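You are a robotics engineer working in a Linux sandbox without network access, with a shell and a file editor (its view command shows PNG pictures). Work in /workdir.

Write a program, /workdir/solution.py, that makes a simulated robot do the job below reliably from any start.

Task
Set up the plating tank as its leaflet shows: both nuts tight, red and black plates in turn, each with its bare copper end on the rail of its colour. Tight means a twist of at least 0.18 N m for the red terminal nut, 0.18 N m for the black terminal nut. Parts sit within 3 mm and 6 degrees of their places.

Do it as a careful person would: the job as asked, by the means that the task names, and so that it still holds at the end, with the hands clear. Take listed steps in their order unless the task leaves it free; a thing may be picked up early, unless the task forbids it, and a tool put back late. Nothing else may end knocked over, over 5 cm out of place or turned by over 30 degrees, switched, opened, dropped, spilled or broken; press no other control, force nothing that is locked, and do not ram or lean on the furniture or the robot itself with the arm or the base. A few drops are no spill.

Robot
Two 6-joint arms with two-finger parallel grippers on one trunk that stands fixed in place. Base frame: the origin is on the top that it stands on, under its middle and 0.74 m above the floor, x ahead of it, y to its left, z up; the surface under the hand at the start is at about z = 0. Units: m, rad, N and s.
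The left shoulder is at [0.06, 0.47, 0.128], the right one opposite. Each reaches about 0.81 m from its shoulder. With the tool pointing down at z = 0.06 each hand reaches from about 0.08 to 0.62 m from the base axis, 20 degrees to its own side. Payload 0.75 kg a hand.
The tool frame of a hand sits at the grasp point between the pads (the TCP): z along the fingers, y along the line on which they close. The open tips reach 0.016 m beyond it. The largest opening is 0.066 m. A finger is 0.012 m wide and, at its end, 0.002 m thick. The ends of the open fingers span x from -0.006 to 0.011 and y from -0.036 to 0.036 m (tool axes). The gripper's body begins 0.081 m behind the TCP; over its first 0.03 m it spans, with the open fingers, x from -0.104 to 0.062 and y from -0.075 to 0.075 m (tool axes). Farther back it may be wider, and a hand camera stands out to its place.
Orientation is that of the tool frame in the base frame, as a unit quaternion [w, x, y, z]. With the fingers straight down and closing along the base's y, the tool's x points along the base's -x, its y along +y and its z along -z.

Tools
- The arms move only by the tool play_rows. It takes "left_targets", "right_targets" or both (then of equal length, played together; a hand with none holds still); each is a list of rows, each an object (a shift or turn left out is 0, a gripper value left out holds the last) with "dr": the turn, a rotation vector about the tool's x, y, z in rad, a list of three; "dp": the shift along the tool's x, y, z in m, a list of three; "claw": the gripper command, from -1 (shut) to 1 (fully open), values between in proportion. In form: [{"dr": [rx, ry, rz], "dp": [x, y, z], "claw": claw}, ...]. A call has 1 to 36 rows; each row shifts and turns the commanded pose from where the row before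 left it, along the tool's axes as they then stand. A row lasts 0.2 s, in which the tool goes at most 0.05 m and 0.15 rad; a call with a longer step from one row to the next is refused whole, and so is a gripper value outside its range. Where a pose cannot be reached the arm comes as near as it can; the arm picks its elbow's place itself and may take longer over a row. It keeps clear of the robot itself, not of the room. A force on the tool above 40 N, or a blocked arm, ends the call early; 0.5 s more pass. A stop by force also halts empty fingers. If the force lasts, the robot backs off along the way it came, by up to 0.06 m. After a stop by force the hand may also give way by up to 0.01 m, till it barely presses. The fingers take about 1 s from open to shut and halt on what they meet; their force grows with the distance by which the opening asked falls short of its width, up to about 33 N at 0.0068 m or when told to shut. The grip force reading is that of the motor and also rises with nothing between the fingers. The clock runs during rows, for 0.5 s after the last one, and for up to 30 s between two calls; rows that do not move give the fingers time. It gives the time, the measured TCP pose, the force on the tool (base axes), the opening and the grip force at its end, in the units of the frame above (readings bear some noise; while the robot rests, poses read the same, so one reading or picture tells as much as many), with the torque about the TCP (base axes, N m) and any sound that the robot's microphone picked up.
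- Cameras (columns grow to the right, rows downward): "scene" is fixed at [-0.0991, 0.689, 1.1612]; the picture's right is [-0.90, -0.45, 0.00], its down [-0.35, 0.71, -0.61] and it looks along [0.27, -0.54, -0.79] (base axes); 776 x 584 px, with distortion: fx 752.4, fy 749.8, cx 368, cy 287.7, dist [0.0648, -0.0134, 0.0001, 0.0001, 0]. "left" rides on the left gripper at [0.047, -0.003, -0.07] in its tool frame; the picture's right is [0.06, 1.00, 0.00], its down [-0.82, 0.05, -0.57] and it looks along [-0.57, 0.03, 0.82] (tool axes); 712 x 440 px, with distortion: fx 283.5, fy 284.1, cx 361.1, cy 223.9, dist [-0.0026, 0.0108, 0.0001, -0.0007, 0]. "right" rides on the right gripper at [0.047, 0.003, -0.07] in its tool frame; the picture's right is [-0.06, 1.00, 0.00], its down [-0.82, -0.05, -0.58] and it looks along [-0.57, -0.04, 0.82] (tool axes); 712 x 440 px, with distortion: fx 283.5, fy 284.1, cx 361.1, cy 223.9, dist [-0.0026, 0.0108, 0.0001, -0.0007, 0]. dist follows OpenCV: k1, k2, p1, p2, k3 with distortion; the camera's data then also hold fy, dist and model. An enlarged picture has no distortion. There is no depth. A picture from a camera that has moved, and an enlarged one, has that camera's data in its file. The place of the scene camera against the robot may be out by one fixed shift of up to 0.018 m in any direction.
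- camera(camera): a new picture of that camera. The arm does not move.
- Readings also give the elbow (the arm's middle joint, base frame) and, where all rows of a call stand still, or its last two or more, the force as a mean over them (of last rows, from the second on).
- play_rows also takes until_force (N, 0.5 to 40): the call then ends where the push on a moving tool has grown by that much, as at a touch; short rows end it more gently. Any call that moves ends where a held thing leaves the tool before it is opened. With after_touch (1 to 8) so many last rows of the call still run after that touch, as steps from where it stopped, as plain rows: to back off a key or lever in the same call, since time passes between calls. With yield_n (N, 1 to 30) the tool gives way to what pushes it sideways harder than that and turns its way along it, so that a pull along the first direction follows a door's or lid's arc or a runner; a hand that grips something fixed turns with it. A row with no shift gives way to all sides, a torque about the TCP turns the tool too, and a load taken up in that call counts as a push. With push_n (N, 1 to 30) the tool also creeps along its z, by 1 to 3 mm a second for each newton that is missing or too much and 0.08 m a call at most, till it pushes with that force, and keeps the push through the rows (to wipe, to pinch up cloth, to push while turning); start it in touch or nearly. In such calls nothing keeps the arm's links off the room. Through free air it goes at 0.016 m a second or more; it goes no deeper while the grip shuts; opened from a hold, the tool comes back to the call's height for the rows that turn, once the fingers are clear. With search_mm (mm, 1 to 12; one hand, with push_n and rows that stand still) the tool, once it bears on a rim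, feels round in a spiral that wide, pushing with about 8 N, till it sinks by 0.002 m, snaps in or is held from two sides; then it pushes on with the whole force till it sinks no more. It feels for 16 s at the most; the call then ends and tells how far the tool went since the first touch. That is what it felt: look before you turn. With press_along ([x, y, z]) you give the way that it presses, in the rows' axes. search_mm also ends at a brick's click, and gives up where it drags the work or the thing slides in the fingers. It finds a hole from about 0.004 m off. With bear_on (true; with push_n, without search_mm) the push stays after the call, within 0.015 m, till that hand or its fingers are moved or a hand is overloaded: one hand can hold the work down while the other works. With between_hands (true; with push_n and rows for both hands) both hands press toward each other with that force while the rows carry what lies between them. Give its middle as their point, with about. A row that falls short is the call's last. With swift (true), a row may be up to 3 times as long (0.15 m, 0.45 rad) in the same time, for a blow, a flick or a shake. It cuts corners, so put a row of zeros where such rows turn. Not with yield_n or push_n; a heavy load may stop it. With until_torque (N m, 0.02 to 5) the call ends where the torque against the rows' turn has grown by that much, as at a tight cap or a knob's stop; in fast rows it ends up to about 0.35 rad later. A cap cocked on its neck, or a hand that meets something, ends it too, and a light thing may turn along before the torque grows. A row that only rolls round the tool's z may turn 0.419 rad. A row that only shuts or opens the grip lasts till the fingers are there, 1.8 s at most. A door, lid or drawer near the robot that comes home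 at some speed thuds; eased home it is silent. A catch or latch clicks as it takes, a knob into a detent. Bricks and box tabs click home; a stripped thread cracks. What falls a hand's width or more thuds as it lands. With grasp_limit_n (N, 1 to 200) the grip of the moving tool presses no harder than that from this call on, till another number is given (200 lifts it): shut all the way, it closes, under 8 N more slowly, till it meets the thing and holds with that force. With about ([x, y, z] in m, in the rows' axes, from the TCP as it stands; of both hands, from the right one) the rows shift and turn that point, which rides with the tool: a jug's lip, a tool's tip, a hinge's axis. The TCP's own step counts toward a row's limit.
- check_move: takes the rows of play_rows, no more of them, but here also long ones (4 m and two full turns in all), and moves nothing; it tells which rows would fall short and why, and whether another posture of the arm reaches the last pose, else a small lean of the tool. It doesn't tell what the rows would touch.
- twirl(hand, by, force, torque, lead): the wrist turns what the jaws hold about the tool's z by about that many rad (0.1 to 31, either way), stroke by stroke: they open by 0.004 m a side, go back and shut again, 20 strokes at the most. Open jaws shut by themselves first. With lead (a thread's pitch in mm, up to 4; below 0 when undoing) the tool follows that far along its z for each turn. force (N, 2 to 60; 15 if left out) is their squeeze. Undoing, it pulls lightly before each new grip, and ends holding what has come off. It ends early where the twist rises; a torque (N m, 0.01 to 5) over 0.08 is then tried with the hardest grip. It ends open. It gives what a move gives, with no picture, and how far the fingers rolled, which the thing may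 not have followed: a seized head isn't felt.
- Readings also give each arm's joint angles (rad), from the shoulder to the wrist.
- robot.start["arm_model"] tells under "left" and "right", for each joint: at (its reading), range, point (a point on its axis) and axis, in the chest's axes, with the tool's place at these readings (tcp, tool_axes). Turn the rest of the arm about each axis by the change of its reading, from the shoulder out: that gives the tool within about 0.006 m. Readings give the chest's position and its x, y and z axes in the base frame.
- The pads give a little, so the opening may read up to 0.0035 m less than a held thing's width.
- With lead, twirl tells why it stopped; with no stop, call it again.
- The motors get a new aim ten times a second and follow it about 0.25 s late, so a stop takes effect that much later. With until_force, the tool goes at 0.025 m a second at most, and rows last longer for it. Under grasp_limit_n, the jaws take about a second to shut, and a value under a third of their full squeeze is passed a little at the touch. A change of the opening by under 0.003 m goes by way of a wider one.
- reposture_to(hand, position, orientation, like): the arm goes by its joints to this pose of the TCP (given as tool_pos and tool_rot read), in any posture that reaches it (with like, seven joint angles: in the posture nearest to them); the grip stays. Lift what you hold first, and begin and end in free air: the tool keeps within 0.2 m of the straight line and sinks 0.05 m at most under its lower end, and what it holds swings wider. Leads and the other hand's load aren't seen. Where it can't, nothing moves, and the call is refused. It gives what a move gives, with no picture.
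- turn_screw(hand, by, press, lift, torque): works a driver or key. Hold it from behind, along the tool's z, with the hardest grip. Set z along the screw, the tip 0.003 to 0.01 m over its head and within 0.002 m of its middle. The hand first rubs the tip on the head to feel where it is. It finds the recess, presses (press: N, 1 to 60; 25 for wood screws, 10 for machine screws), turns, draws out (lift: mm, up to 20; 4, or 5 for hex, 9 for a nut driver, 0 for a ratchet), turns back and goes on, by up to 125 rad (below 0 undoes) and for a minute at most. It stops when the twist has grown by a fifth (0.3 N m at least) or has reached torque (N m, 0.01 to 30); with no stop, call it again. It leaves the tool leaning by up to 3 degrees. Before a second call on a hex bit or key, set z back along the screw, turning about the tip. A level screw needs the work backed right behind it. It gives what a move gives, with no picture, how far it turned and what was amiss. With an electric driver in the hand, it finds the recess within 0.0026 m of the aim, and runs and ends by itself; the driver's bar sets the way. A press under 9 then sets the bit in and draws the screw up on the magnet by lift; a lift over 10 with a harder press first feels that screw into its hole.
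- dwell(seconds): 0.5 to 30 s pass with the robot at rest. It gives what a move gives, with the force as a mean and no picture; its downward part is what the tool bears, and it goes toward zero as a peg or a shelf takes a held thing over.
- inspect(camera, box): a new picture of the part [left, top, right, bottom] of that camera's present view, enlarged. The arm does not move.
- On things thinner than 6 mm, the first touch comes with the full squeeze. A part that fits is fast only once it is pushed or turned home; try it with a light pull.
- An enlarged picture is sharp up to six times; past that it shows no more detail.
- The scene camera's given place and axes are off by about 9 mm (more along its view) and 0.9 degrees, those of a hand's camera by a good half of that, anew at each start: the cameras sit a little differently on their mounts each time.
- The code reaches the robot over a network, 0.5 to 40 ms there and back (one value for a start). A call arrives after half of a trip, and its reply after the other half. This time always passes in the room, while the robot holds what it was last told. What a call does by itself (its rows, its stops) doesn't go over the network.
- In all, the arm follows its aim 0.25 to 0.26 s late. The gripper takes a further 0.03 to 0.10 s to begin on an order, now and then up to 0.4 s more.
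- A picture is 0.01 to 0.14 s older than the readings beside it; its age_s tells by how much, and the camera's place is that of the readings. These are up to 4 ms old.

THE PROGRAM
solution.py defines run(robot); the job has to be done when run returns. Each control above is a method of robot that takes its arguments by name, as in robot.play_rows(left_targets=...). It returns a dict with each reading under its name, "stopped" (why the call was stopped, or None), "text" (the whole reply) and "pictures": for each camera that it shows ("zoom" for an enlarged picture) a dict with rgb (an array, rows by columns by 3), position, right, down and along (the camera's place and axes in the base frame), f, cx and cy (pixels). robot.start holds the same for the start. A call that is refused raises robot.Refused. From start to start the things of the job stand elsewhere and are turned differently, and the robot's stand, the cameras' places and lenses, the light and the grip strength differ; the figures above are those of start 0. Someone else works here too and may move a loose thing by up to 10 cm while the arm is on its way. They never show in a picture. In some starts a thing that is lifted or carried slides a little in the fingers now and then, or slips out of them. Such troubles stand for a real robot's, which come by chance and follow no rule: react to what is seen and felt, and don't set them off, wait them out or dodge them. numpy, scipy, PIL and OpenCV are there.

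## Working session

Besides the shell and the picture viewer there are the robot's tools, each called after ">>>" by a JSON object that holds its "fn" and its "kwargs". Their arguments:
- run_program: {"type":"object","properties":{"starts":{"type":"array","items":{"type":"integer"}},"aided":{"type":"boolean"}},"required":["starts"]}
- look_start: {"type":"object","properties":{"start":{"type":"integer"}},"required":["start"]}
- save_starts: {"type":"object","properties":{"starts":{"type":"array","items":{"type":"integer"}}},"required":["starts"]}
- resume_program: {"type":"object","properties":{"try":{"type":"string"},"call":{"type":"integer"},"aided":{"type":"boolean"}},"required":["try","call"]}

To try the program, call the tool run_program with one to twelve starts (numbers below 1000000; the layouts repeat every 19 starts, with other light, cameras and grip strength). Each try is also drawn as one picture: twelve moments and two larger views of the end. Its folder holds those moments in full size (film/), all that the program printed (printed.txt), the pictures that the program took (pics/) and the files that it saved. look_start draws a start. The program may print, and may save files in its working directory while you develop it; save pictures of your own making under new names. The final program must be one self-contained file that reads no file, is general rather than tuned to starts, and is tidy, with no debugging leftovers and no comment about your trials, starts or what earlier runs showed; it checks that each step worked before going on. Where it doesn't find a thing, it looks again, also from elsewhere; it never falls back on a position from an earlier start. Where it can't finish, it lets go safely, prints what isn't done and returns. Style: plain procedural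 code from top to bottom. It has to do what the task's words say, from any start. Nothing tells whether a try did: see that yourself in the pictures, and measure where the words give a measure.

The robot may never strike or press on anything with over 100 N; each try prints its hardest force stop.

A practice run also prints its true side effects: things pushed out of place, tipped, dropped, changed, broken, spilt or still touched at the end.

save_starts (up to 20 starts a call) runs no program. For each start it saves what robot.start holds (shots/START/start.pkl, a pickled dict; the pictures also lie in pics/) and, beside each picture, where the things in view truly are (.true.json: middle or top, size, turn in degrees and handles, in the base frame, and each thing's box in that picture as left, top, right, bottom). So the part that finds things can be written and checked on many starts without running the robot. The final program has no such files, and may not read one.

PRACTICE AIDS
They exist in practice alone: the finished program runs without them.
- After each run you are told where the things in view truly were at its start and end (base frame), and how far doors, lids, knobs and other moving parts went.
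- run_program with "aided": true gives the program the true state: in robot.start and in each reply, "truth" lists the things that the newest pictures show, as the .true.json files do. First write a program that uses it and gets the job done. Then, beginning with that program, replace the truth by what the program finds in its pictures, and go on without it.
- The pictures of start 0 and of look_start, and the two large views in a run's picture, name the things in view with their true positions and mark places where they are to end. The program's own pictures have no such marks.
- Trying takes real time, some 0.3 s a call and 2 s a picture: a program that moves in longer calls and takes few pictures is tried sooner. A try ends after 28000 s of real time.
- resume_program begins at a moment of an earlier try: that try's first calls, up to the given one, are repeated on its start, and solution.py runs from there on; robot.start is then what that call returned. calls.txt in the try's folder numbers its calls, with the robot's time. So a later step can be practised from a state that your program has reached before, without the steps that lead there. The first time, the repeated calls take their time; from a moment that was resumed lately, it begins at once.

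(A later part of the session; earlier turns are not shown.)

```bash
cd /workdir; cat src/a_head.py src/b_shapes.py src/c_kin.py
```

```text
"""Sets up the plating tank as its leaflet shows.

The parts are found with the two hand cameras by fitting solid models to the edges in the pictures. One Kalman
filter holds the parts' poses together with the errors of the arms and the camera mounts, so every look also
calibrates the robot. Each part is then picked, looked at in the fingers, lowered into its place and checked.
"""
from types import SimpleNamespace as Record

import cv2
import numpy as np
from numpy.linalg import inv, norm
from scipy.spatial import ConvexHull, cKDTree
from scipy.spatial.transform import Rotation

MM = 0.001
DEG = np.pi / 180
UP = np.array([0.0, 0.0, 1.0])

world = Record()


class Trouble(Exception):
    """A step did not go as planned."""


# ---------------------------------------------------------------- geometry

def pose(position=(0, 0, 0), rotation=np.eye(3)):
    matrix = np.eye(4)
    matrix[:3, :3] = rotation
    matrix[:3, 3] = position
    return matrix


def rot_x(angle):
    c, s = np.cos(angle), np.sin(angle)
    return np.array([[1, 0, 0], [0, c, -s], [0, s, c]])


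def rot_y(angle):
    c, s = np.cos(angle), np.sin(angle)
    return np.array([[c, 0, s], [0, 1, 0], [-s, 0, c]])


def rot_z(angle):
    c, s = np.cos(angle), np.sin(angle)
    return np.array([[c, -s, 0], [s, c, 0], [0, 0, 1]])


def skew(v):
    return np.array([[0, -v[2], v[1]], [v[2], 0, -v[0]], [-v[1], v[0], 0]])


def twist(x):
    """The pose of a shift x[:3] and a rotation vector x[3:]."""
    return pose(x[:3], cv2.Rodrigues(np.array(x[3:], float))[0])


def between(a, b):
    """The shift and rotation vector that lead from pose a to pose b, in a's axes."""
    step = inv(a) @ b
    r = step[:3, :3]
    axis = np.array([r[2, 1] - r[1, 2], r[0, 2] - r[2, 0], r[1, 0] - r[0, 1]]) / 2
    angle = np.arctan2(norm(axis), (np.trace(r) - 1) / 2)
    return np.r_[step[:3, 3], axis / np.sinc(angle / np.pi) if angle < 3 else cv2.Rodrigues(r)[0][:, 0]]


def adjoint(matrix):
    """Carries a small shift and turn from a pose's own axes into its parent's."""
    r = matrix[:3, :3]
    return np.block([[r, skew(matrix[:3, 3]) @ r], [np.zeros((3, 3)), r]])


def apply(matrix, points):
    return np.asarray(points) @ matrix[:3, :3].T + matrix[:3, 3]


def raised(matrix, height):
    return pose(UP * height) @ matrix


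def tilt_of(matrix):
    return np.arccos(np.clip(matrix[2, 2], -1, 1))


def spread(shift_mm, turn_deg):
    """The covariance of a pose from its standard deviations."""
    return np.diag(np.r_[np.ones(3) * shift_mm * MM, np.ones(3) * turn_deg * DEG] ** 2)


# ---------------------------------------------------------------- shapes (mm)

# Mean and width of log(red / green), log(green / blue) and log brightness of each surface.
TONES = {
    'red': (1.0, 0.19, 5.05, 0.2, 0.14, 0.5),
    'copper': (0.53, 0.58, 4.95, 0.13, 0.17, 0.55),
    'orange': (0.65, 0.97, 5.3, 0.13, 0.25, 0.4),
    'yellow': (0.2, 1.45, 5.3, 0.12, 0.4, 0.4),
    'green': (-0.68, 0.52, 4.75, 0.22, 0.14, 0.45),
    'blue': (-0.34, -0.42, 4.8, 0.15, 0.1, 0.45),
    'black': (0.06, 0.11, 3.95, 0.085, 0.09, 0.5),
    'grey': (0.03, 0.08, 4.65, 0.08, 0.08, 0.33),
    'white': (0.05, 0.12, 5.35, 0.08, 0.11, 0.33),
    'steel': (0, 0, 4.8, 0.2, 0.2, 1.2),
    'pit': (0, 0, 4.5, 9, 9, 9),
    'hole': (0, 0, 4.5, 9, 9, 9),
    'blind': (0, 0, 4.5, 9, 9, 9),
}
COLOUR = {name: index for index, name in enumerate(TONES)}
TONE_TABLE = np.array(list(TONES.values()), 'f4')


def box(x0, x1, y0, y1, z0, z1):
    return [(x, y, z) for x in (x0, x1) for y in (y0, y1) for z in (z0, z1)]


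def ring(radius, z, count, x=0, y=0):
    return [(x + radius * np.cos(a), y + radius * np.sin(a), z) for a in np.arange(count) * 2 * np.pi / count]


def lathe(x, y, profile, count=20):
    return [point for radius, z in profile for point in ring(radius, z, count, x, y)]


def hole(x, y, radius, z, look='hole'):
    return look, lathe(x, y, [(radius, z - 0.05), (radius, z + 0.05)])


def make_shape(solids, marks=(), step=3):
    """A model of convex solids, each (colour, corners), with points along their edges.

    The marks, each (colour, points, wanted), say where a picture should and should not show a colour.
    """
    shape, rows = Record(solids=[]), []
    for index, (colour, corners) in enumerate(solids):
        corners = np.array(corners, float) * MM
        hull = ConvexHull(corners)
        normals = hull.equations[:, :3]
        shape.solids.append(Record(colour=COLOUR[colour], corners=corners,
                                   planes=np.unique(hull.equations.round(6), axis=0)))
        for face, triangle in enumerate(hull.simplices):
            for corner, other in enumerate(hull.neighbors[face]):
                a, b = corners[np.delete(triangle, corner)]
                length = norm(b - a)
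                if other > face and normals[face] @ normals[other] < 0.99999 and length > 0.4 * MM:
                    count = max(1, round(length / MM / step))
                    rows += [[*(a + (b - a) * (k + 0.5) / count), *(b - a) / length, *normals[face], *normals[other],
                              length / count, index, COLOUR[colour]] for k in range(count)]
    rows = np.array(rows)
    shape.points, shape.along, shape.side_a, shape.side_b = np.split(rows[:, :12], 4, axis=1)
    shape.length, shape.solid, shape.colour = rows[:, 12], rows[:, 13].astype(int), rows[:, 14].astype(int)
    shape.corners = np.vstack([solid.corners for solid in shape.solids])
    shape.marks = [(COLOUR[colour], np.array(points, 'f4') * MM, wanted) for colour, points, wanted in marks]
    return shape


def tank_shape():
    """Origin: the middle of the rim's top; +x: the end with two holes and the studs; +y: the red side."""
    solids = [hole(-107, 0, 7.7, 0), hole(107, 18, 5.7, 0), hole(107, -18, 3.7, 0),
              ('white', box(-130, 130, -62, 62, -95.5, -81.5))]
    for s, colour in ((1, 'red'), (-1, 'black')):
        solids += [('grey', box(-124, 124, s * 40, s * 60, -7, 0)), ('grey', box(s * 96, s * 124, -40, 40, -15.6, 0)),
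                   (colour, box(-90, 90, s * 45.3, s * 60.3, -0.05, 0.1))]
        solids += [('steel', lathe(x, s * 50, [(3, 0), (3, 7.2), (1.75, 12.4)], 12)) for x in (-104, 104)]
    xs = (12, -81, -60, -36, -12, 36, 60, 81)
    marks = [('red', [(x, 53, 0) for x in xs], True), ('black', [(x, -53, 0) for x in xs], True),
             ('red', [(-97, 56, 0), (97, 56, 0)], False), ('red', [(x, y, 0) for x in xs[1::2] for y in (40, 66)], False)]
    return make_shape(solids, marks)


def sparger_shape():
    """Origin: the middle of the pipe ring's underside; the riser stands at -x."""
    solids = [('grey', lathe(-89, 0, [(4.85, 8), (4.85, 95.5)], 16)),
              ('blue', lathe(-89, 0, [(7, 95.5), (7, 120), (5.3, 122)]))]
    for s in (1, -1):
        solids += [('grey', [(z, x, y) for x, y, z in lathe(s * 32, 5, [(5, -93), (5, 93)], 16)]),
                   ('grey', [(x, z, y) for x, y, z in lathe(s * 89, 5, [(5, -36), (5, 36)], 16)])]
    xs = (-70, -35, 0, 35, 70)
    marks = [('blue', [(-89, 0, 117), (-89, 0, 102)], True),
             ('grey', [(x, y, 5) for x in xs for y in (-32, 32)] + [(89, -15, 5), (89, 15, 5)], True),
             ('grey', [(x, y, 5) for x in xs[1:] for y in (-46, -18, 18, 46)], False)]
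    return make_shape(solids, marks)


def rail_shape(colour):
    """Origin: the middle of the underside; x along the rail."""
    solids = [('copper', box(-113.8, 113.8, -6.75, 6.75, 0, 5)), hole(-104, 0, 3.75, 5), hole(104, 0, 3.75, 5)]
    for s in (1, -1):
        for x in (0, 24, 48, 72):
            profile = [(x + 4.6, 5), (x + 4.6, 10), (x + 6.75, 13)]
            profile += [(x + 19.4, 5), (x + 19.4, 10), (x + 17.25, 13)] if x < 72 else [(85.9, 5), (84.6, 13)]
            solids.append((colour, [(s * x, y, z) for x, z in profile for y in (-6.8, 6.8)]))
    marks = [(colour, [(x, 0, 10) for x in (12, -12, 36, -36, 60, -60, 81, -81)], True),
             ('copper', [(x, 0, 4) for x in (0, 24, -24, 48, -48, 72, -72)], True),
             ('copper', [(x, 0, 4) for x in (-110.5, -95, 95, 110.5)], True),
             ('copper', [(-120, 0, 4), (120, 0, 4)], False)]
    return make_shape(solids, marks)


def nut_shape(colour):
    """Origin: the middle of the boss's underside."""
    solids = [(colour, lathe(0, 0, [(11.8, 6), (12.8, 7), (12.8, 15.8), (11.8, 16.8)], 24)),
              (colour, lathe(0, 0, [(6.8, 0), (6.8, 6)])), hole(0, 0, 3.3, 16.8, 'pit'), hole(0, 0, 3.3, 0, 'pit')]
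    marks = [(colour, [(7, 0, 11.5)] + ring(10, 11.5, 12)[k::3] + ring(6.5, 11.5, 6)[k::3], True) for k in range(3)]
    return make_shape(solids, marks + [(colour, ring(19, 11.5, 8), False)])


def plate_shape(colour):
    """Origin: the middle of the bar's underside; +x: the bare copper end."""
    tab = box(-15.8, 15.8, -3.05, 3.05, 7.1, 26.5) + box(-14.9, 14.9, -3.95, 3.95, 7.1, 26.5)
    solids = [('copper', box(-30.5, 62, -3.85, 3.85, 0, 7.1)), ('white', box(-62, -30.5, -3.85, 3.85, 0, 7.1)),
              (colour, tab + box(-14, 14, -2.15, 2.15, 7.1, 27.4)),
              ('steel', box(-38, 38, -1.1, 1.1, -63, 0) + box(-34, 34, -1.1, 1.1, -69, 0))]
    marks = [(colour, [(x, 0, 22) for x in (0, -12, 12)], True), ('copper', [(x, 0, 4) for x in (28, 43, 58)], True),
             ('white', [(x, 0, 4) for x in (-36, -47, -58)], True), ('copper', [(68, 0, 4), (-36, 0, 4)], False)]
    return make_shape(solids, marks)


def probe_shape(colour, cap, stem):
    """Origin: the tip."""
    solids = [(colour, lathe(0, 0, [(cap, 60), (cap, 87.7), (cap - 1.5, 90)])),
              ('steel', lathe(0, 0, [(stem - 1.35, 0), (stem, 2), (stem, 60)], 16))]
    marks = [(colour, [(0, 0, 86), (0, 0, 65)] + ring(cap - 3, 76, 4), True), (colour, ring(cap + 9, 76, 6), False)]
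    return make_shape(solids, marks)


def leaflet_shape():
    """Origin: the middle of the lower edge; z up the board, which faces -x."""
    paper = [(0, y, 4) for y in (0, -180, -90, 90, 180)] + [(0, y, z) for y in (190, 75, -66, -204) for z in (50, 130)]
    drawings = [(0, y, z) for y in (-85, -135, -185) for z in (28, 66)] + [(0, y, 62) for y in (-25, 0, 25)]
    beside = [(-10, y, -10) for y in (0, -180, -90, 90, 180)] + [(0, y, z) for y in (-225, 225) for z in (20, 70)]
    return make_shape([('white', box(0, 1, -210, 210, 0, 300))],
                      [('white', paper, True), ('white', drawings, False), ('white', beside, False)], step=6)


def finger_solids(opening, tip=(-1.6, 8.4)):
    """The fingers in the tool frame at an opening in mm, each as its wedge and the bulge behind it."""
    wedge = box(*tip, 0, 1.75, 15.9, 15.9) + box(-18.8, 17.8, 4.8, 22.5, -31.6, -31.6)
    bulge = [(x, y, z) for x, z in ((17, -29.5), (24, -37), (28, -48), (24, -57), (-20, -30), (-32, -52), (-25, -77),
                                    (15, -77)) for y in (3, 24)]
    return [(colour, [(x, s * (y + opening / 2), z) for x, y, z in part])
            for s in (1, -1) for colour, part in (('black', wedge), ('blind', bulge))]


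# ---------------------------------------------------------------- arm kinematics

LOWEST = np.array([-2.0, -1.2, 0.30, -2.2, 0.25, -3.0])
HIGHEST = np.array([2.0, 1.2, 2.9, 2.2, 2.15, 3.0])
UPPER_ARM = np.array([0.0595, 0, 0.3])
FOREARM = 0.3
HAND = 0.1998


def chain(arm, q):
    """The nominal tool pose at joint angles q, and its motion (shift at the origin, turn) for each joint."""
    s = -arm.side
    waist = rot_z(s * q[0])
    upper = waist @ rot_y(q[1])
    elbow = arm.shoulder + upper @ UPPER_ARM
    fore = upper @ rot_y(q[2]) @ rot_z(s * q[3])
    wrist = elbow + fore[:, 2] * FOREARM
    hand = fore @ rot_y(q[4]) @ rot_z(s * q[5])
    axes = np.array([s * UP, waist[:, 1], waist[:, 1], s * fore[:, 2], fore[:, 1], s * hand[:, 2]])
    points = np.array([arm.shoulder, arm.shoulder, elbow, wrist, wrist, wrist])
    return pose(wrist + hand[:, 2] * HAND, hand), np.c_[np.cross(points, axes), axes].T


def nominal_joints(arm, tool):
    """The joint angles of a nominal tool pose, or None beyond the arm's length."""
    s = -arm.side
    wrist = tool[:3, 3] - HAND * tool[:3, 2] - arm.shoulder
    upper, crook = norm(UPPER_ARM), np.arctan2(UPPER_ARM[0], UPPER_ARM[2])
    cosine = (wrist @ wrist - upper ** 2 - FOREARM ** 2) / (2 * upper * FOREARM)
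    if abs(cosine) > 1:
        return None
    waist, bend = np.arctan2(wrist[1], wrist[0]), np.arccos(cosine)
    pitch = np.arctan2(norm(wrist[:2]), wrist[2]) - np.arctan2(FOREARM * np.sin(bend), upper + FOREARM * cosine)
    w = (rot_z(waist) @ rot_y(pitch + bend)).T @ tool[:3, :3]
    return np.array([s * waist, pitch - crook, bend + crook, s * np.arctan2(w[1, 2], w[0, 2]),
                     np.arccos(np.clip(w[2, 2], -1, 1)), s * np.arctan2(w[2, 1], -w[2, 0])])


def tool_pose(arm, q=None):
    """Where the tool truly is at the joint readings q (by default the present ones)."""
    return arm.base @ chain(arm, (arm.q if q is None else q) + arm.offset)[0]


def joints(arm, tool, margin=0.0):
    """The joint readings at which the tool truly has this pose, or None if it is out of reach."""
    q = nominal_joints(arm, inv(arm.base) @ tool)
    if q is None:
        return None
    q = q - arm.offset
    return q if (q > LOWEST + margin).all() and (q < HIGHEST - margin).all() else None


def pointing(yaw, lean=0.0):
    """Fingers down, with the camera on the side of the yaw and the tips leaning toward that side."""
    return rot_z(yaw) @ rot_y(-lean) @ np.diag([1.0, -1.0, -1.0])
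```

```bash
cd /workdir; cat src/d_vision.py src/e_find.py
```

```text
# ---------------------------------------------------------------- pictures

NEAR_BOX = [118, 0, 594, 294]
WIDE_BOX = [0, 0, 712, 440]


def take_view(arm, crop=WIDE_BOX):
    picture = world.robot.inspect(camera=arm.name, box=crop)['pictures']['zoom']
    return Record(arm=arm, q=arm.q, image=picture['rgb'].astype('f4'), size=np.array(picture['rgb'].shape[1::-1]),
                  f=picture['f'], centre=np.array([picture['cx'], picture['cy']]), maps={},
                  fingers=make_shape(finger_solids(arm.opening / MM), step=2))


def camera_pose(view):
    return tool_pose(view.arm, view.q) @ view.arm.eye


def pixels(view, points):
    return points[..., :2] / np.maximum(points[..., 2:], 0.005) * view.f + view.centre


def likeness(rgb, colour):
    """How well pixels match the colours with these indices, from 0 to 1."""
    level = np.log(rgb + 8)
    red, green, blue = level[..., 0], level[..., 1], level[..., 2]
    tone, total = TONE_TABLE[colour], 0
    for k, value in enumerate((red - green, green - blue, np.maximum(np.maximum(red, green), blue))):
        total = total + np.maximum(abs(value - tone[..., k]) / tone[..., k + 3] - 0.7, 0) ** 2
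    return np.exp(-0.5 * total)


def colour_map(view, colour):
    """The likeness of a colour all over a picture; -1 on the fingers and on the border."""
    if colour not in view.maps:
        found = cv2.GaussianBlur(likeness(cv2.GaussianBlur(view.image, (0, 0), 0.7), colour), (0, 0), 0.8)
        for solid in view.fingers.solids:
            corners = pixels(view, apply(inv(view.arm.eye), solid.corners)).round().astype('i4')
            cv2.fillConvexPoly(found, cv2.convexHull(corners), -1)
        view.maps[colour] = cv2.rectangle(found, (0, 0), tuple(view.size - 1), -1)
    return view.maps[colour]


def first_hits(shape, placed, rays):
    """For rays from the camera (z = 1): the depth and the index of the first solid of a shape that they meet."""
    depth, index = np.full(len(rays), np.inf), np.full(len(rays), -1)
    origin, x, y = inv(placed)[:3, 3], rays[:, 0], rays[:, 1]
    for k, solid in enumerate(shape.solids):
        corners = apply(placed, solid.corners)
        flat = corners[:, :2] / np.maximum(corners[:, 2:], 1e-4)
        low, high = flat.min(0), flat.max(0)
        near = np.flatnonzero((x >= low[0]) & (x <= high[0]) & (y >= low[1]) & (y <= high[1]))
        if len(near):
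            slope = rays[near] @ (placed[:3, :3] @ solid.planes[:, :3].T) + 1e-12
            cut = -(solid.planes[:, :3] @ origin + solid.planes[:, 3]) / slope
            enter, leave = np.where(slope < 0, cut, 0).max(1), np.where(slope > 0, cut, np.inf).min(1)
            hit = (enter < leave) & (enter < depth[near])
            depth[near[hit]], index[near[hit]] = enter[hit], k
    return depth, index


def scenery(view, but=None):
    """The fingers and the known things, each as (shape, pose in the camera's frame)."""
    to_camera = inv(camera_pose(view))
    return [(view.fingers, inv(view.arm.eye))] + [
        (thing.shape, inv(view.arm.eye) @ thing.pose if thing.hand is view.arm else to_camera @ world_pose(thing))
        for thing in world.things if thing is not but and thing.pose is not None]


def outline(view, shape, placed, others):
    """The visible edge points of a shape: their indices, normals in the picture and the colours beyond them."""
    sight = shape.points - inv(placed)[:3, 3]
    index = np.flatnonzero(((shape.side_a * sight).sum(1) * (shape.side_b * sight).sum(1) < 0)
                           & (shape.colour != COLOUR['blind']))
    points = apply(placed, shape.points[index])
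    uv = pixels(view, points)
    inside = (points[:, 2] > 0.01) & (uv > 4).all(1) & (uv < view.size - 5).all(1)
    index, points = index[inside], points[inside]
    normal = np.cross(shape.along[index], sight[index])
    normal *= np.sign((normal * (shape.side_a + shape.side_b)[index]).sum(1))[:, None]
    normal = (normal @ placed[:3, :3].T)[:, :2]
    normal /= norm(normal, axis=1)[:, None] + 1e-12
    gap = np.c_[normal, np.zeros(len(index))] * 1.5 / view.f
    rays = np.vstack([points / points[:, 2:] - gap, points / points[:, 2:] + gap])
    depth, own = first_hits(shape, placed, rays)
    colour = np.array([solid.colour for solid in shape.solids] + [-1])[own]
    for other, there in others:
        other_depth, hit = first_hits(other, there, rays)
        nearer = other_depth < depth - 1.0 * MM
        depth[nearer], own[nearer] = other_depth[nearer], -1
        colour[nearer] = np.array([solid.colour for solid in other.solids])[hit[nearer]]
    n = len(index)
    beyond = colour[n:]
    keep = ((own[:n] == shape.solid[index]) & (beyond != shape.colour[index]) & (beyond != COLOUR['blind'])
            & ((depth[n:] > points[:, 2] - 4 * MM) | (own[n:] >= 0)))
    return index[keep], normal[keep], beyond[keep]


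def find_edges(view, uv, normal, inner, outer, reach):
    """For each outline point: the offset along its normal to the likeliest edge, and that edge's score."""
    steps = np.arange(-reach - 2, reach + 2.1)
    line = uv[:, None] + normal[:, None] * steps[:, None]
    tangent = (normal[:, ::-1] * [1, -1])[:, None]
    profile = sum(cv2.remap(view.image, (line + tangent * side).astype('f4'), None, cv2.INTER_LINEAR,
                            borderMode=cv2.BORDER_REPLICATE) for side in (-1.5, 0, 1.5)) / 3
    slope = norm(profile[:, 2:] - profile[:, :-2], axis=2)
    before, here, after = slope[:, :-2], slope[:, 1:-1], slope[:, 2:]
    inner, outer = inner[:, None], outer[:, None]
    beyond = np.where(outer >= 0, likeness(profile[:, 4:], outer), 1)
    beyond *= np.where(inner < COLOUR['grey'], 1 - 0.7 * likeness(profile[:, 4:], inner), 1)
    beyond *= (inner != COLOUR['pit']) | (profile[:, :-4].sum(2) < 0.8 * profile[:, 4:].sum(2))
    score = here / (here + 25) * likeness(profile[:, :-4], inner) * (0.15 * (inner != COLOUR['pit']) + 0.85 * beyond)
    score *= ((here >= before) & (here > after) & (here > 7)) * np.exp(-0.7 * (steps[2:-2] / reach) ** 2)
    best = np.arange(len(uv)), score.argmax(1)
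    curve = before[best] - 2 * here[best] + after[best] - 1e-6
    return steps[2:-2][best[1]] + np.clip(0.5 * (before[best] - after[best]) / curve, -0.5, 0.5), score[best]


def fit_shape(view, shape, start, expected, covariance, others, reaches=(9, 5, 3, 3)):
    """Fits a shape's pose in the camera's frame to a picture, given a prior; tells how much of the outline agrees."""
    placed, prior = start, inv(covariance)
    for turn, reach in enumerate(reaches):
        if turn % 2 == 0:
            index, normal, beyond = outline(view, shape, placed, others)
            points, length = shape.points[index], shape.length[index]
            if len(index) < 8:
                return Record(placed=placed, quality=0.0, seen=0.0, snug=0.0)
        uv = pixels(view, apply(placed, points))
        offset, score = find_edges(view, uv, normal, shape.colour[index], beyond, reach)
        target = uv + normal * offset[:, None]
        trust = np.minimum(score / 0.3, 1) * (score > 0.04) * np.minimum(length / (3 * MM), 1)
        for step in range(5):
            there = apply(placed, points)
            miss = ((target - pixels(view, there)) * normal).sum(1)
            pull = np.c_[normal, -(normal * there[:, :2]).sum(1) / there[:, 2]] * view.f / there[:, 2:] @ placed[:3, :3]
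            jacobian = np.c_[pull, np.cross(points, pull)]
            weight = trust / (1 + (miss / max(0.7, reach / 2 * 0.7 ** step)) ** 2) ** 2
            information = jacobian.T @ (jacobian * weight[:, None])
            gradient = jacobian.T @ (weight * miss) - prior @ between(expected, placed)
            placed = placed @ twist(np.linalg.solve(information + prior, gradient))
    agrees = (abs(miss) < 1.2) & (score > 0.08)
    snug = np.average(np.exp(-miss ** 2) * agrees, weights=length * (shape.colour[index] != COLOUR['steel']) + 1e-9)
    length = length * (shape.colour[index] < COLOUR['steel'])
    delta = between(expected, placed)
    return Record(placed=placed, information=information, delta=delta, surprise=delta @ prior @ delta, snug=snug,
                  quality=length[agrees].sum() / (length.sum() + 1e-9), seen=length[agrees].sum(), uv=pixels(view, there), ok=agrees)


def mark_scores(view, shape, rotations, positions):
    """How well a shape's colour marks agree with a picture, for arrays of poses in the camera's frame."""
    total = 1
    for colour, points, wanted in shape.marks:
        there = (points @ np.swapaxes(rotations, -1, -2).astype('f4')) + positions[..., None, :].astype('f4')
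        scale = np.float32(view.f) / np.maximum(there[..., 2], 0.005)
        u, v = (np.clip(there[..., k] * scale + np.float32(view.centre[k] + 0.5), 0, view.size[k] - 1).astype('i4')
                for k in (0, 1))
        value = colour_map(view, colour)[v, u]
        agreement = np.where(value < 0, 0.4, value if wanted else 1 - value).mean(-1)
        total = total * (0.05 + 0.95 * agreement if wanted else 0.25 + 0.75 * agreement)
    return total


# ---------------------------------------------------------------- the filter

ARM_STATES = 18


def world_pose(thing):
    return thing.pose if thing.hand is None else tool_pose(thing.hand) @ thing.pose


def set_pose(thing, matrix, covariance, hand=None):
    """Starts a thing's estimate anew, in the base frame or in the tool frame of the hand that holds it."""
    thing.pose, thing.hand = matrix, hand
    world.covariance[thing.slot, :] = 0
    world.covariance[:, thing.slot] = 0
    world.covariance[thing.slot, thing.slot] = covariance


def loosen(thing, covariance):
    world.covariance[thing.slot, thing.slot] += covariance


def expect(view, thing):
    """A thing's pose in the camera's frame, and its Jacobian over the filter's state. No thing: the fingers."""
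    arm = view.arm
    jacobian = np.zeros((6, len(world.covariance)))
    if thing is None:
        placed = inv(arm.eye)
    elif thing.hand is arm:
        placed = inv(arm.eye) @ thing.pose
    else:
        placed = inv(camera_pose(view)) @ thing.pose
        to_thing = -adjoint(inv(thing.pose) @ arm.base)
        jacobian[:, arm.first:arm.first + 6] = to_thing @ chain(arm, view.q + arm.offset)[1]
        jacobian[:, arm.first + 6:arm.first + 12] = to_thing @ adjoint(pose(arm.shoulder))
    jacobian[:, arm.first + 12:arm.first + 18] = -adjoint(inv(placed))
    if thing is not None:
        jacobian[:, thing.slot] = np.eye(6)
    doubt, distance = jacobian @ world.covariance @ jacobian.T, norm(placed[:3, 3])
    return placed, jacobian, doubt + 0.01 * np.diag(np.diag(doubt)) + spread(0.15 + 6 * distance ** 2, 0.05 + 0.5 * distance)


def absorb(fit, jacobian, covariance):
    """Takes a fit into the filter."""
    link = world.covariance @ jacobian.T
    change = link @ np.linalg.solve(covariance, fit.delta)
    gain = fit.information @ inv(np.eye(6) + covariance @ fit.information)
    world.covariance -= link @ (gain + gain.T) @ link.T / 2
    for arm in world.arms:
        offset, base, eye = change[arm.first:arm.first + ARM_STATES].reshape(3, 6)
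        arm.offset = arm.offset + offset
        arm.base = arm.base @ pose(arm.shoulder) @ twist(base) @ pose(-arm.shoulder)
        arm.eye = arm.eye @ twist(eye)
    for thing in world.things:
        if thing.pose is not None:
            thing.pose = thing.pose @ twist(change[thing.slot])


# ---------------------------------------------------------------- finding things

def climb(view, shape, start, covariance, rounds=(1, 0.6, 0.3, 0.15), count=150):
    """Shifts and turns a pose at random, within a covariance, toward a better mark score."""
    root, best, top = np.linalg.cholesky(covariance), start, 0
    for scale in rounds:
        steps = world.random.standard_normal((count, 6)) @ root.T * scale
        steps[0] = 0
        turn = np.cross(np.eye(3), steps[:, None, 3:])
        scores = mark_scores(view, shape, best[:3, :3] @ (np.eye(3) + turn + turn @ turn / 2), apply(best, steps[:, :3]))
        best, top = best @ twist(steps[scores.argmax()]), scores.max()
    return best, top


def measure(view, thing, tries=0):
    """Fits a thing near where it is expected; tries adds starts drawn from its uncertainty."""
    shape = view.fingers if thing is None else thing.shape
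    expected, jacobian, covariance = expect(view, thing)
    others = [] if thing is None else scenery(view, thing)
    best = fit_shape(view, shape, expected, expected, covariance, others)
    for _ in range(tries):
        if best.quality > 0.9:
            break
        if shape.marks:
            start, reaches = climb(view, shape, expected, covariance, count=400)[0], (14, 9, 5, 3, 3)
        else:
            start = expected @ twist(np.linalg.cholesky(covariance) @ world.random.standard_normal(6))
            reaches = 60, 40, 25, 14, 9, 5, 3
        fit = fit_shape(view, shape, start, expected, covariance, others, reaches)
        if fit.quality * fit.seen > best.quality * best.seen:
            best = fit
    best.jacobian, best.covariance = jacobian, covariance
    return best


def credible(fit, thing):
    return fit.quality > thing.least_quality and fit.seen > thing.least_seen and fit.surprise < 30


def track(view, thing, tries=0):
    """Updates a thing from a picture if it shows there as expected."""
    fit = measure(view, thing, tries)
    if fit.seen: DEBUG("track", thing.name, view.arm.name, fit.quality, fit.seen, fit.surprise, (fit.delta*1000).round(), (np.sqrt(np.diag(fit.covariance))*1000).round())
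    if credible(fit, thing):
        absorb(fit, fit.jacobian, fit.covariance)
    return credible(fit, thing)


def calibrate_eye(views):
    """Finds the camera's place on the hand from the fingers, which stay dark while the background changes."""
    view = Record(**vars(views[0]))
    view.image = np.max([v.image for v in views], axis=0)
    fit = measure(view, None, tries=25)
    if fit.quality < 0.75:
        raise Trouble(f'the {view.arm.name} camera does not show its fingers')
    absorb(fit, fit.jacobian, fit.covariance)


def guesses(view, thing, rest):
    """Poses (score, base frame) in a rest at which the thing's marks match a picture."""
    shape, camera = thing.shape, camera_pose(view)
    colour, anchor = shape.marks[0][0], rest.rotation @ shape.marks[0][1][0]
    height = rest.height + anchor[2]
    step = max(2, round(thing.grain * view.f / (camera[2, 3] - height)))
    uv = np.argwhere(colour_map(view, colour)[::step, ::step] > 0.35)[:, ::-1] * step
    rays = np.c_[(uv - view.centre) / view.f, np.ones(len(uv))]
    sight = rays @ camera[:3, :3].T
    depth = (height - camera[2, 3]) / np.minimum(sight[:, 2], -1e-6)
    spots = camera[:3, 3] + sight * depth[:, None]
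    keep = (spots[:, 0] > -0.02) & (spots[:, 0] < 0.72) & (abs(spots[:, 1]) < 0.8) & (depth > 0)
    stands = [(stand, inv(camera) @ there) for kind, stand, there in world.stands if kind != thing.kind]
    for other, there in scenery(view, thing) + stands:
        other_depth, hit = first_hits(other, there, rays)
        keep &= (hit < 0) | (other_depth > depth + 12 * MM)
    spots = world.random.permutation(spots[keep])[:4000]
    if not len(spots):
        return []
    turns = np.array([rot_z(yaw * DEG) for yaw in rest.yaws])
    to_camera = inv(camera)
    rotations = to_camera[:3, :3] @ turns @ rest.rotation
    scores = np.vstack([mark_scores(view, shape, rotations, apply(to_camera, part[:, None] - turns @ anchor))
                        for part in np.array_split(spots, 1 + len(spots) * len(turns) // 20000)])
    found = []
    while len(found) < 8 and scores.max() > 0.06:
        spot, yaw = np.unravel_index(scores.argmax(), scores.shape)
        found.append((scores.max(), pose(spots[spot] - turns[yaw] @ anchor, turns[yaw] @ rest.rotation)))
        alike = turns[:, :, 0] @ turns[yaw, :, 0] > np.cos(25 * DEG)
        scores[np.ix_(norm(spots - spots[spot], axis=1) < 12 * MM, alike)] = 0
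    return found


def rest_covariance(matrix, rest):
    to_thing = adjoint(pose(rotation=matrix[:3, :3].T))
    return to_thing @ spread([15, 15, rest.height_doubt], [rest.tilt_doubt, rest.tilt_doubt, 8]) @ to_thing.T


def detect(views, thing, rests):
    """Searches pictures for a thing in any of these rests and starts its estimate at the best match."""
    thing.pose, thing.hand, candidates, best = None, None, [], None
    for view in views:
        to_camera = inv(camera_pose(view))
        for rest in rests:
            for score, matrix in guesses(view, thing, rest):
                doubt = spread(2, 1) + rest_covariance(matrix, rest) / 4
                start, score = climb(view, thing.shape, to_camera @ matrix, doubt)
                candidates.append((score, view, rest, matrix, start))
    candidates.sort(key=lambda candidate: -candidate[0])
    for score, view, rest, matrix, start in candidates[:60 if thing.kind == 'nut' else 14]:
        if best and best[0] > 0.9 * score ** 0.3:
            break
        set_pose(thing, matrix, rest_covariance(matrix, rest))
        expected, jacobian, covariance = expect(view, thing)
        fit = fit_shape(view, thing.shape, start, expected, covariance, scenery(view, thing))
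        merit = fit.snug * rest.odds * score ** 0.3 * min(1, fit.seen / thing.least_seen / 2)
        DEBUG('cand', thing.name, score, tilt_of(matrix)/DEG, fit.snug, fit.quality, fit.seen, getattr(fit,'surprise',0), matrix[:3, 3])
        spot = (camera_pose(view) @ fit.placed)[:3, 3]
        taken = any(other.pose is not None and other is not thing and other.kind == thing.kind
                    and norm(world_pose(other)[:3, 3] - spot) < 10 * MM for other in world.things)
        if credible(fit, thing) and not taken and (best is None or merit > best[0]):
            best = merit, view, rest, matrix, fit, jacobian, covariance
    thing.pose = None
    if best is None:
        return False
    merit, view, rest, matrix, fit, jacobian, covariance = best
    set_pose(thing, matrix, rest_covariance(matrix, rest))
    absorb(fit, jacobian, covariance)
    DEBUG('found', thing.name, merit, fit.quality, fit.seen)
    for other in views:
        if other is not view and thing.kind != 'leaflet':
            track(other, thing, tries=2)
    return True


def note_stands(kind, half_length, half_width, height):
    """Puts a box (mm) where the upright things of a kind stand in a row: the plates' rack or the probes' holder."""
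    spots = np.array([thing.pose[:3, 3] for thing in world.things if thing.kind == kind and thing.pose is not None
                      and not thing.done and thing.hand is None and tilt_of(thing.pose) < 15 * DEG])
    if len(spots) > 1:
        middle = spots.mean(0) * [1, 1, 0]
        along = np.linalg.svd((spots - middle)[:, :2])[2][0]
        reach = (spots - middle)[:, :2] @ along / MM
        shape = make_shape([('white', box(reach.min() - half_length, reach.max() + half_length, -half_width, half_width,
                                          0, height))])
        world.stands = [stand for stand in world.stands if stand[0] != kind]
        world.stands.append((kind, shape, pose(middle, rot_z(np.arctan2(along[1], along[0])))))


def find_things(views, things):
    for thing in things:
        thing.pose = None
    for thing in things:
        if thing.kind == 'sparger':
            note_stands('plate', 22, 52, 80)
        if thing.kind == 'nut':
            note_stands('probe', 24, 18, 45)
        detect(views, thing, thing.rests)
```

```bash
cd /workdir; cat src/g_setup.py src/h_move.py src/i_look.py src/j_plan.py
```

```text
# ---------------------------------------------------------------- the things and the robot

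RIM = 95.5 * MM


def make_rest(height, yaws, rotation=np.eye(3), height_doubt=0.5, tilt_doubt=0.5, odds=1.0):
    """A way to lie: the origin's height (mm), the yaws to try, and how sure height (mm) and tilt (degrees) are."""
    return Record(height=height * MM, yaws=yaws, rotation=rotation, height_doubt=height_doubt, tilt_doubt=tilt_doubt,
                  odds=odds)


def make_grasps(pinch, depth, floor, width, gap, yaws, cost=0.0, leans=range(-48, 49, 8), pad=2.5):
    """Ways to pinch a point of a thing (mm), so far from the fingertips and with these no lower than the floor."""
    grasps = []
    for lean in leans:
        point = np.array(pinch, float)
        point[2] = max(point[2], floor + depth * np.cos(lean * DEG) + 8.5 * abs(np.sin(lean * DEG)))
        for yaw in yaws:
            rotation = pointing(yaw * DEG, lean * DEG)
            grasps.append(Record(tool=pose((point - rotation @ [pad, 0, 15.9 - depth]) * MM, rotation), pinch=point * MM,
                                 width=width * MM, opening=(width + 2 * gap) * MM, lean=abs(lean),
                                 cost=cost + (lean / 25) ** 2))
    return grasps


# For each kind (mm): how far it must be lifted to come free, how far over its place it begins to enter, how much of its
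# outline a picture must show, how finely it is sought; and the share of the outline that must fit, and its like yaws.
KINDS = {
    'tank': (0, 0, 200, 6, 0.55, [0]),
    'leaflet': (0, 0, 150, 10, 0.35, [0]),
    'sparger': (45, 82, 200, 4, 0.45, [0]),
    'rail': (30, 12.5, 150, 4, 0.55, [0, 180]),
    'nut': (25, 7.5, 35, 3, 0.75, range(0, 360, 15)),
    'plate': (90, 70, 90, 3.5, 0.4, [0]),
    'probe': (55, 60, 35, 2, 0.55, range(0, 360, 15)),
}


def add_thing(name, kind, shape, rests, grasps=(), place=(0, 0, 0), yaw=0):
    """Lists a thing with its place (mm, degrees) in the tank's frame."""
    first, (lift, entry, least_seen, grain, least_quality, like_yaws) = 2 * ARM_STATES + 6 * len(world.things), KINDS[kind]
    thing = Record(name=name, kind=kind, shape=shape, rests=rests, grasps=grasps, lift=lift * MM, entry=entry * MM,
                   least_seen=least_seen * MM, grain=grain * MM, least_quality=least_quality,
                   turns=[pose(rotation=rot_z(like * DEG)) for like in like_yaws],
                   place=pose(np.array(place) * MM, rot_z(yaw * DEG)), slot=slice(first, first + 6),
                   pose=None, hand=None, done=False)
    world.things.append(thing)
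    return thing


def make_things():
    """Lists the things in the order in which they are sought."""
    world.things, fine, coarse = [], range(0, 360, 4), range(0, 360, 15)
    world.tank = add_thing('tank', 'tank', tank_shape(), [make_rest(95.5, fine, height_doubt=0.3, tilt_doubt=0.1)])
    grasps = make_grasps((0, 0, 19), 8, 9, 7.9, 3.5, (0, 180)) + make_grasps((0, 0, 19), 8, 9.5, 31.6, 4, (90, 270), 0.5)
    for colour, yaw, xs in (('red', 90, (-72, -24, 24, 72)), ('black', -90, (-48, 0, 48))):
        shape, rests = plate_shape(colour), [make_rest(83, fine, height_doubt=1, tilt_doubt=1.5)]
        for k, x in enumerate(xs):
            add_thing(f'{colour} plate {k + 1}', 'plate', shape, rests, grasps, (x, 0, 5), yaw)
    add_thing('sparger', 'sparger', sparger_shape(), [make_rest(8, fine, height_doubt=4, tilt_doubt=2)],
              make_grasps((-89, 0, 109), 10, 98, 14, 5, coarse), (0.5, 0, -81.5))
    grasps = [grasp for x in (12, -12, 36, -36) for grasp in make_grasps((x, 0, 9), 6, 2.5, 13.6, 4, (0, 180), (x / 30) ** 2)]
    grasps += make_grasps((0, 0, 9), 3, 6, 38.8, 2.3, (90, 270), 3, range(-16, 17, 8))
    for colour, y in (('red', 50), ('black', -50)):
        rests = [make_rest(8, np.arange(0, 360, 2.4), height_doubt=8, tilt_doubt=5)]
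        add_thing(f'{colour} rail', 'rail', rail_shape(colour), rests, grasps, (0, y, 0))
    for name, colour, cap, stem, x, y in (('heater', 'orange', 9.9, 7, -107, 0), ('probe', 'green', 7.9, 5, 107, 18),
                                          ('thermometer', 'yellow', 7.4, 3, 107, -18)):
        add_thing(name, 'probe', probe_shape(colour, cap, stem), [make_rest(8, [0], height_doubt=1, tilt_doubt=2)],
                  make_grasps((0, 0, 79), 8, 65, 2 * cap, 4, coarse), (x, y, -60))
    world.leaflet = add_thing('leaflet', 'leaflet', leaflet_shape(), [make_rest(3, range(-30, 31, 3), rot_y(30 * DEG), 2, 1)])
    rests = [make_rest(3, [0], height_doubt=5, tilt_doubt=5), make_rest(6, range(0, 360, 30), rot_y(47 * DEG), 4, 6, 0.9),
             make_rest(15, range(0, 360, 30), rot_y(90 * DEG), 4, 5, 0.9)]
    grasps = (make_grasps((0, 0, 13), 4, 8.5, 25.6, 4, coarse, leans=(-8, 0, 8), pad=0)
              + make_grasps((0, 0, 11.4), 5, 2, 25.6, 4, coarse, 0.2, (-48, -40, -32, -24, -16, 16, 24, 32, 40, 48)))
    for colour, y in (('red', 50), ('black', -50)):
        add_thing(f'{colour} nut', 'nut', nut_shape(colour), rests, grasps, (104, y, 5))


def make_arm(name, side, start):
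    arm = Record(name=name, side=side, shoulder=np.array([0.06, 0.47 * side, 0.128]), first=ARM_STATES * (side < 0),
                 offset=np.zeros(6), base=np.eye(4), play=np.zeros(6), bias=np.zeros(6), held=None, synced=False)
    arm.q = np.delete(start['arm_model'][name]['at'], 2)
    arm.aim, arm.opening = arm.q.copy(), start[name + '_gripper_width']
    picture = start['pictures'][name]
    axes = np.array([picture['right'], picture['down'], picture['along']]).T
    arm.eye = inv(chain(arm, arm.q)[0]) @ pose(picture['position'], cv2.Rodrigues(cv2.Rodrigues(axes)[0])[0])
    arm.home = np.array([0, -0.3, 1.4, 0, 1.75, 0])
    return arm


def set_up(robot):
    world.robot, world.random, world.hands = robot, np.random.default_rng(0), {}
    world.arms = [make_arm('left', 1, robot.start), make_arm('right', -1, robot.start)]
    make_things()
    trunk = make_shape([('grey', lathe(0, 0, [(58, 0), (58, 70)])), ('grey', lathe(0, 0, [(30, 70), (30, 600)], 10))], step=10)
    foot = make_shape([('grey', lathe(0, 0, [(100, 0), (100, 15), (60, 50), (60, 130)], 24))], step=10)
    world.stands = [('trunk', trunk, np.eye(4))] + [('foot', foot, pose(arm.shoulder * [1, 1, 0])) for arm in world.arms]
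    doubt = np.r_[0.025, 0.02, 0.025, 0.045, 0.04, 0.04, [2 * MM] * 3, [0.25 * DEG] * 3, [4.5 * MM] * 3, [0.4 * DEG] * 3]
    world.covariance = np.diag(np.r_[doubt, doubt, np.zeros(6 * len(world.things))] ** 2)


# ---------------------------------------------------------------- moving

BAND = np.array([5, 6, 5.5, 1.5, 2, 4]) * 1e-3
CRUISE = 0.15
WIDE_OPEN = 66 * MM
BODY = [('blind', box(-104, 62, -75, 75, -111, -81)), ('blind', box(30, 65, -22, 22, -95, -58)),
        ('blind', box(-60, 60, -60, 60, -230, -111))]


def take_in(reply):
    """Notes the joint readings, refined by the tool's position, and the openings."""
    for arm in world.arms:
        q = np.delete(reply[arm.name + '_joint angles'], 2)
        tool, motion = chain(arm, q)
        shifts = motion[:3] + np.cross(motion[3:].T, tool[:3, 3]).T
        arm.q = q + np.linalg.pinv(shifts) @ (reply[arm.name + '_tool_pos'] - tool[:3, 3])
        arm.opening = reply[arm.name + '_gripper_width']


def lose_aim(arm):
    arm.aim, arm.play, arm.synced = arm.q + arm.bias, np.zeros(6), False


def sync(arm):
    """Sets the arm's aim outright: rows only shift it, and a stop leaves it unknown."""
    tool = chain(arm, arm.q)[0]
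    turn = Rotation.from_matrix(tool[:3, :3]).as_quat()
    arm.aim, arm.bias, arm.play, arm.synced = arm.q, np.zeros(6), np.zeros(6), True
    take_in(world.robot.reposture_to(hand=arm.name, position=tool[:3, 3].tolist(), orientation=np.roll(turn, 1).tolist(),
                                     like=np.insert(arm.q, 2, 0).tolist()))


def play(arm, rows):
    for first in range(0, len(rows), 36):
        reply = world.robot.play_rows(**{arm.name + '_targets': rows[first:first + 36]})
        take_in(reply)
        if reply['stopped']:
            lose_aim(arm)
            raise Trouble(f'the {arm.name} arm was stopped ({reply["stopped"]})')


def rows_to(arm, aim):
    """The rows that take the arm's aim to these joint angles."""
    tool = chain(arm, arm.aim)[0]
    whole, rows = between(tool, chain(arm, aim)[0]), []
    count = 1 + int(max(norm(whole[:3]) / 0.035, norm(whole[3:]) / 0.13, abs(aim - arm.aim).max() / 0.13))
    for q in np.linspace(arm.aim, aim, count + 1)[1:]:
        last, tool = tool, chain(arm, q)[0]
        step = between(last, tool)
        rows.append({'dp': step[:3].tolist(), 'dr': step[3:].tolist()})
    arm.aim = aim
    return rows


def follow(arm, path, learn=True):
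    """Leads the joint readings along a path. The aim runs ahead by the sag (bias) and by the friction (BAND)."""
    rows, wanted = [], arm.q
    for q in path:
        moves = abs(q - wanted) > 0.0009
        arm.play = np.where(moves, np.sign(q - wanted), arm.play)
        wanted = np.where(moves, q, wanted)
        rows += rows_to(arm, wanted + arm.bias + BAND * arm.play)
    play(arm, rows + [{}] * (len(rows) > 2))
    DEBUG('follow', arm.name, (arm.q - wanted) * 1000, arm.play, arm.bias * 1000)
    if abs(arm.q - wanted).max() > 0.08:
        lose_aim(arm)
        raise Trouble(f'the {arm.name} arm did not get where it was sent')
    if learn:
        arm.bias = arm.bias + 0.6 * (wanted - arm.q)


def joints_for(arm, tool):
    q = joints(arm, tool)
    if q is None:
        raise Trouble(f'a pose is out of the {arm.name} arm\'s reach')
    return q


def astray(arm, tool):
    """How far the fingertips, or the corners of what they hold, are beside where this tool pose would put them."""
    points = apply(arm.held.pose, arm.held.shape.corners) if arm.held else np.array(box(-0.02, 0.02, -0.02, 0.02, 0, 0.016))
    return norm((apply(tool_pose(arm), points) - apply(tool, points)) * [1, 1, 0.3], axis=1).max()


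def settle(arm, tool, within=0.7 * MM):
    """Brings the tool to a nearby pose, by as many small corrections as the soft joints need."""
    goal = joints_for(arm, tool)
    for attempt in range(7):
        if astray(arm, tool) < within * (1 + attempt / 8):
            break
        follow(arm, np.linspace(arm.q, goal, 2 + int(astray(arm, tool) / 0.01))[1:])
    DEBUG('settle', attempt, astray(arm, tool) * 1000)


def rise(arm, height):
    """Goes straight up, as far as the arm reaches."""
    path = [joints(arm, raised(tool_pose(arm), h), 0.03) for h in np.linspace(0, height, 2 + int(height / 0.01))[1:]]
    path = path[:[q is None for q in path + [None]].index(True)]
    if path:
        follow(arm, path)


def lower(arm, tool, height):
    """Comes straight down to a pose from a height over it, in short steps; tells how far over it the tool was held up."""
    follow(arm, [joints_for(arm, raised(tool, height))])
    free_bias = arm.bias
    for step in np.linspace(height, 0, 2 + int(height / 0.0045))[1:]:
        goal = joints_for(arm, raised(tool, step))
        follow(arm, [goal], learn=False)
        left = tool_pose(arm)[2, 3] - tool[2, 3]
        DEBUG('lower', step * 1000, (tool_pose(arm)[:3, 3] - raised(tool, step)[:3, 3]) * 1000)
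        if left - step > 2.6 * MM:
            break
        if left - step < 1.3 * MM:
            arm.bias = np.clip(arm.bias + 0.5 * (goal - arm.q), free_bias - 0.005, free_bias + 0.005)
    arm.bias = free_bias
    play(arm, rows_to(arm, arm.q + arm.bias + BAND * arm.play))
    return left


def grip(arm, opening):
    play(arm, [{'claw': float(np.clip((opening + 0.5 * MM) / (33 * MM) - 1, -1, 1)) if opening else -1.0}, {}])


def hand_solids(opening):
    key = round(opening / MM)
    if key not in world.hands:
        world.hands[key] = make_shape(finger_solids(key, (-6, 11)) + BODY, step=50).solids
    return world.hands[key]


def obstacles(*but):
    """Points on the edges of all known things and stands."""
    placed = [(thing.shape, world_pose(thing)) for thing in world.things
              if thing.pose is not None and thing.hand is None and not any(thing is other for other in but)]
    placed += [(shape, there) for kind, shape, there in world.stands]
    leaflet = [apply(there, [(0, y, z) for y in np.arange(-0.2, 0.21, 0.02) for z in np.arange(0.02, 0.3, 0.02)])
               for shape, there in placed if shape is world.leaflet.shape]
    return np.vstack([apply(there, shape.points) for shape, there in placed] + leaflet)


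def gaps(solids, placed, points):
    """For each solid: about how far the nearest of the points is, up to 30 mm."""
    local, found = apply(inv(placed), points[norm(points - placed[:3, 3], axis=1) < 0.28]), []
    for solid in solids:
        near = local[((local > solid.corners.min(0) - 0.03) & (local < solid.corners.max(0) + 0.03)).all(1)]
        found.append((near @ solid.planes[:, :3].T + solid.planes[:, 3]).max(1).min(initial=0.03))
    return np.array(found)


def lifted(arm, q):
    """The joints with the arm swung up at the shoulder till the hand and its load pass over everything."""
    corners = np.vstack([solid.corners for solid in hand_solids(arm.opening)]
                        + ([apply(arm.held.pose, arm.held.shape.corners)] if arm.held else []))
    q = q.copy()
    for _ in range(3):
        points = apply(tool_pose(arm, q), corners)
        low = points[points[:, 2].argmin()]
        q[1] -= max(CRUISE - low[2], 0) / max(norm((low - arm.shoulder)[:2]), 0.2)
    return q


def route(arm, start, goal):
    return [lifted(arm, q) for q in np.linspace(start, goal, 2 + int(abs(goal - start).max() / 0.06))]


def room_along(arm, path):
    points = obstacles()
    points = points[points[:, 2] > CRUISE - 0.015]
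    tools = [tool_pose(arm, q) for q in path]
    room = [gaps(hand_solids(arm.opening), tool, points).min() for tool in tools]
    return min(room + [gaps(arm.held.shape.solids, tool @ arm.held.pose, points).min() for tool in tools if arm.held])


def leave(arm):
    if not arm.synced:
        follow(arm, [lifted(arm, arm.q)])
        sync(arm)


def park(arm):
    if abs(arm.q - arm.home).max() > 0.1:
        leave(arm)
        follow(arm, route(arm, arm.q, arm.home))


def travel(arm, goal):
    """Goes up, over and down to these joint readings, with the other arm out of the way."""
    park(world.arms[arm.side > 0])
    leave(arm)
    path = route(arm, arm.q, goal)
    if room_along(arm, path) < 0.012:
        detours = [route(arm, arm.q, via) + route(arm, via, goal) for via in
                   (np.r_[(arm.q[0] + goal[0]) / 2, arm.home[1:5], roll] for roll in (arm.q[5], goal[5]))]
        path = max([path] + detours, key=lambda candidate: room_along(arm, candidate))
    for k in range(6):
        world.covariance[arm.first + k, arm.first + k] += 0.001 ** 2 * norm(goal - arm.q)
    follow(arm, path + [goal])


# ---------------------------------------------------------------- looking about

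# Where the left camera goes to see the table: x, y, z, yaw and lean (degrees). The right one mirrors it.
SURVEY = [(0.28, 0.03, 0.42, -90, 22), (0.29, 0.2, 0.43, -90, 17), (0.31, 0.37, 0.44, -90, 17), (0.33, 0.53, 0.44, 90, 17)]
AHEAD = 0.2, 0.2, 0.42, -20, 48


def view_from(arm, x, y, z, yaw, lean, crop=NEAR_BOX):
    rotation = pointing(yaw * arm.side * DEG, lean * DEG)
    travel(arm, joints_for(arm, pose([x, y * arm.side, z] - rotation @ arm.eye[:3, 3], rotation)))
    return take_view(arm, crop)


def view_of(arm, point, distance, crop=NEAR_BOX):
    """A picture of a point from a distance, from one of the sides that the arm reaches easily."""
    choices = []
    for yaw in range(0, 360, 20):
        for lean in (10, 20, 30, 40):
            rotation = pointing(yaw * DEG, lean * DEG)
            sight = rotation @ rot_y(-14 * DEG)[:, 2]
            q = joints(arm, pose(point - distance * sight - rotation @ arm.eye[:3, 3], rotation), 0.1)
            if q is not None and q[2] > 0.6:
                choices.append((abs(lean - 15) / 15 + abs(q - arm.q).max() / 3 + world.random.random(), q))
    for cost, q in sorted(choices, key=lambda choice: choice[0]):
        if room_along(arm, [lifted(arm, q)]) > 0.02:
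            travel(arm, lifted(arm, q))
            return take_view(arm, crop)
    raise Trouble(f'the {arm.name} camera cannot be brought over a place')


# ---------------------------------------------------------------- planning

def strain(arm, tool, height):
    """The cost of a tool pose, and of the same a height over it, for an arm's reach."""
    low = joints(arm, tool, 0.08)
    high = None if low is None else joints(arm, raised(tool, height), 0.08)
    bend = 0 if high is None else min(low[2], high[2])
    return np.inf if bend < 0.5 else (max(0.85 - bend, 0) / 0.3) ** 2


def crowding(tool, opening, points):
    """The cost of how near the hand comes to the table and to these points."""
    solids = hand_solids(opening)
    room = gaps(solids, tool, points) / MM
    height = np.array([(solid.corners @ tool[2, :3]).min() + tool[2, 3] for solid in solids]) / MM
    tips = min(room[[0, 2]].min(), 12 if height[[0, 2]].min() > -3 else -3)
    others = np.delete(np.minimum(room, height - 6), [0, 2]).min() - 3
    return sum((max(12 - gap, 0) / 6) ** 2 + 8 * max(1.5 - gap, 0) for gap in (tips, others))


def holds(thing, there, arms, grasps):
    """The cheapest first: (cost, arm, grasp) for taking a thing that lies at a pose."""
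    points, found = obstacles(thing), []
    points = points[norm(points - there[:3, 3], axis=1) < 0.35]
    for arm in arms:
        for grasp in grasps:
            tool = there @ grasp.tool
            cost = strain(arm, tool, thing.lift) if tool[2, 2] < -0.5 and abs(tool[2, 1]) < 0.25 else np.inf
            if cost < np.inf:
                found.append((cost + grasp.cost + crowding(tool, grasp.opening, points), arm, grasp))
    return sorted((hold for hold in found if hold[0] < 40), key=lambda hold: hold[0])


def best_move(thing, choices, goal, entry):
    """Of these holds, the cheapest that also lets the arm put the thing at the goal; None if there is none."""
    points, known, best = obstacles(thing), {}, None
    points = points[norm(points - goal[:3, 3], axis=1) < 0.35]
    for cost, arm, grasp in choices:
        if best and cost >= best.cost:
            break
        for turn in thing.turns:
            tool = goal @ turn @ grasp.tool
            key = arm.name, (tool * 3000).round().astype(int).tobytes()
            if key not in known:
                known[key] = strain(arm, tool, entry + 12 * MM)
                if known[key] < np.inf:
                    known[key] += crowding(tool, grasp.opening, points)
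            if cost + known[key] < (best.cost if best else 60):
                best = Record(cost=cost + known[key], arm=arm, grasp=grasp, turn=turn, spot=None)
    return best


def final_grasps(thing):
    return [grasp for grasp in thing.grasps if thing.kind != 'nut' or grasp.lean <= 8]


def direct_move(thing, there):
    choices = holds(thing, there, world.arms, final_grasps(thing))
    return best_move(thing, choices, world.tank.pose @ thing.place, thing.entry)
```

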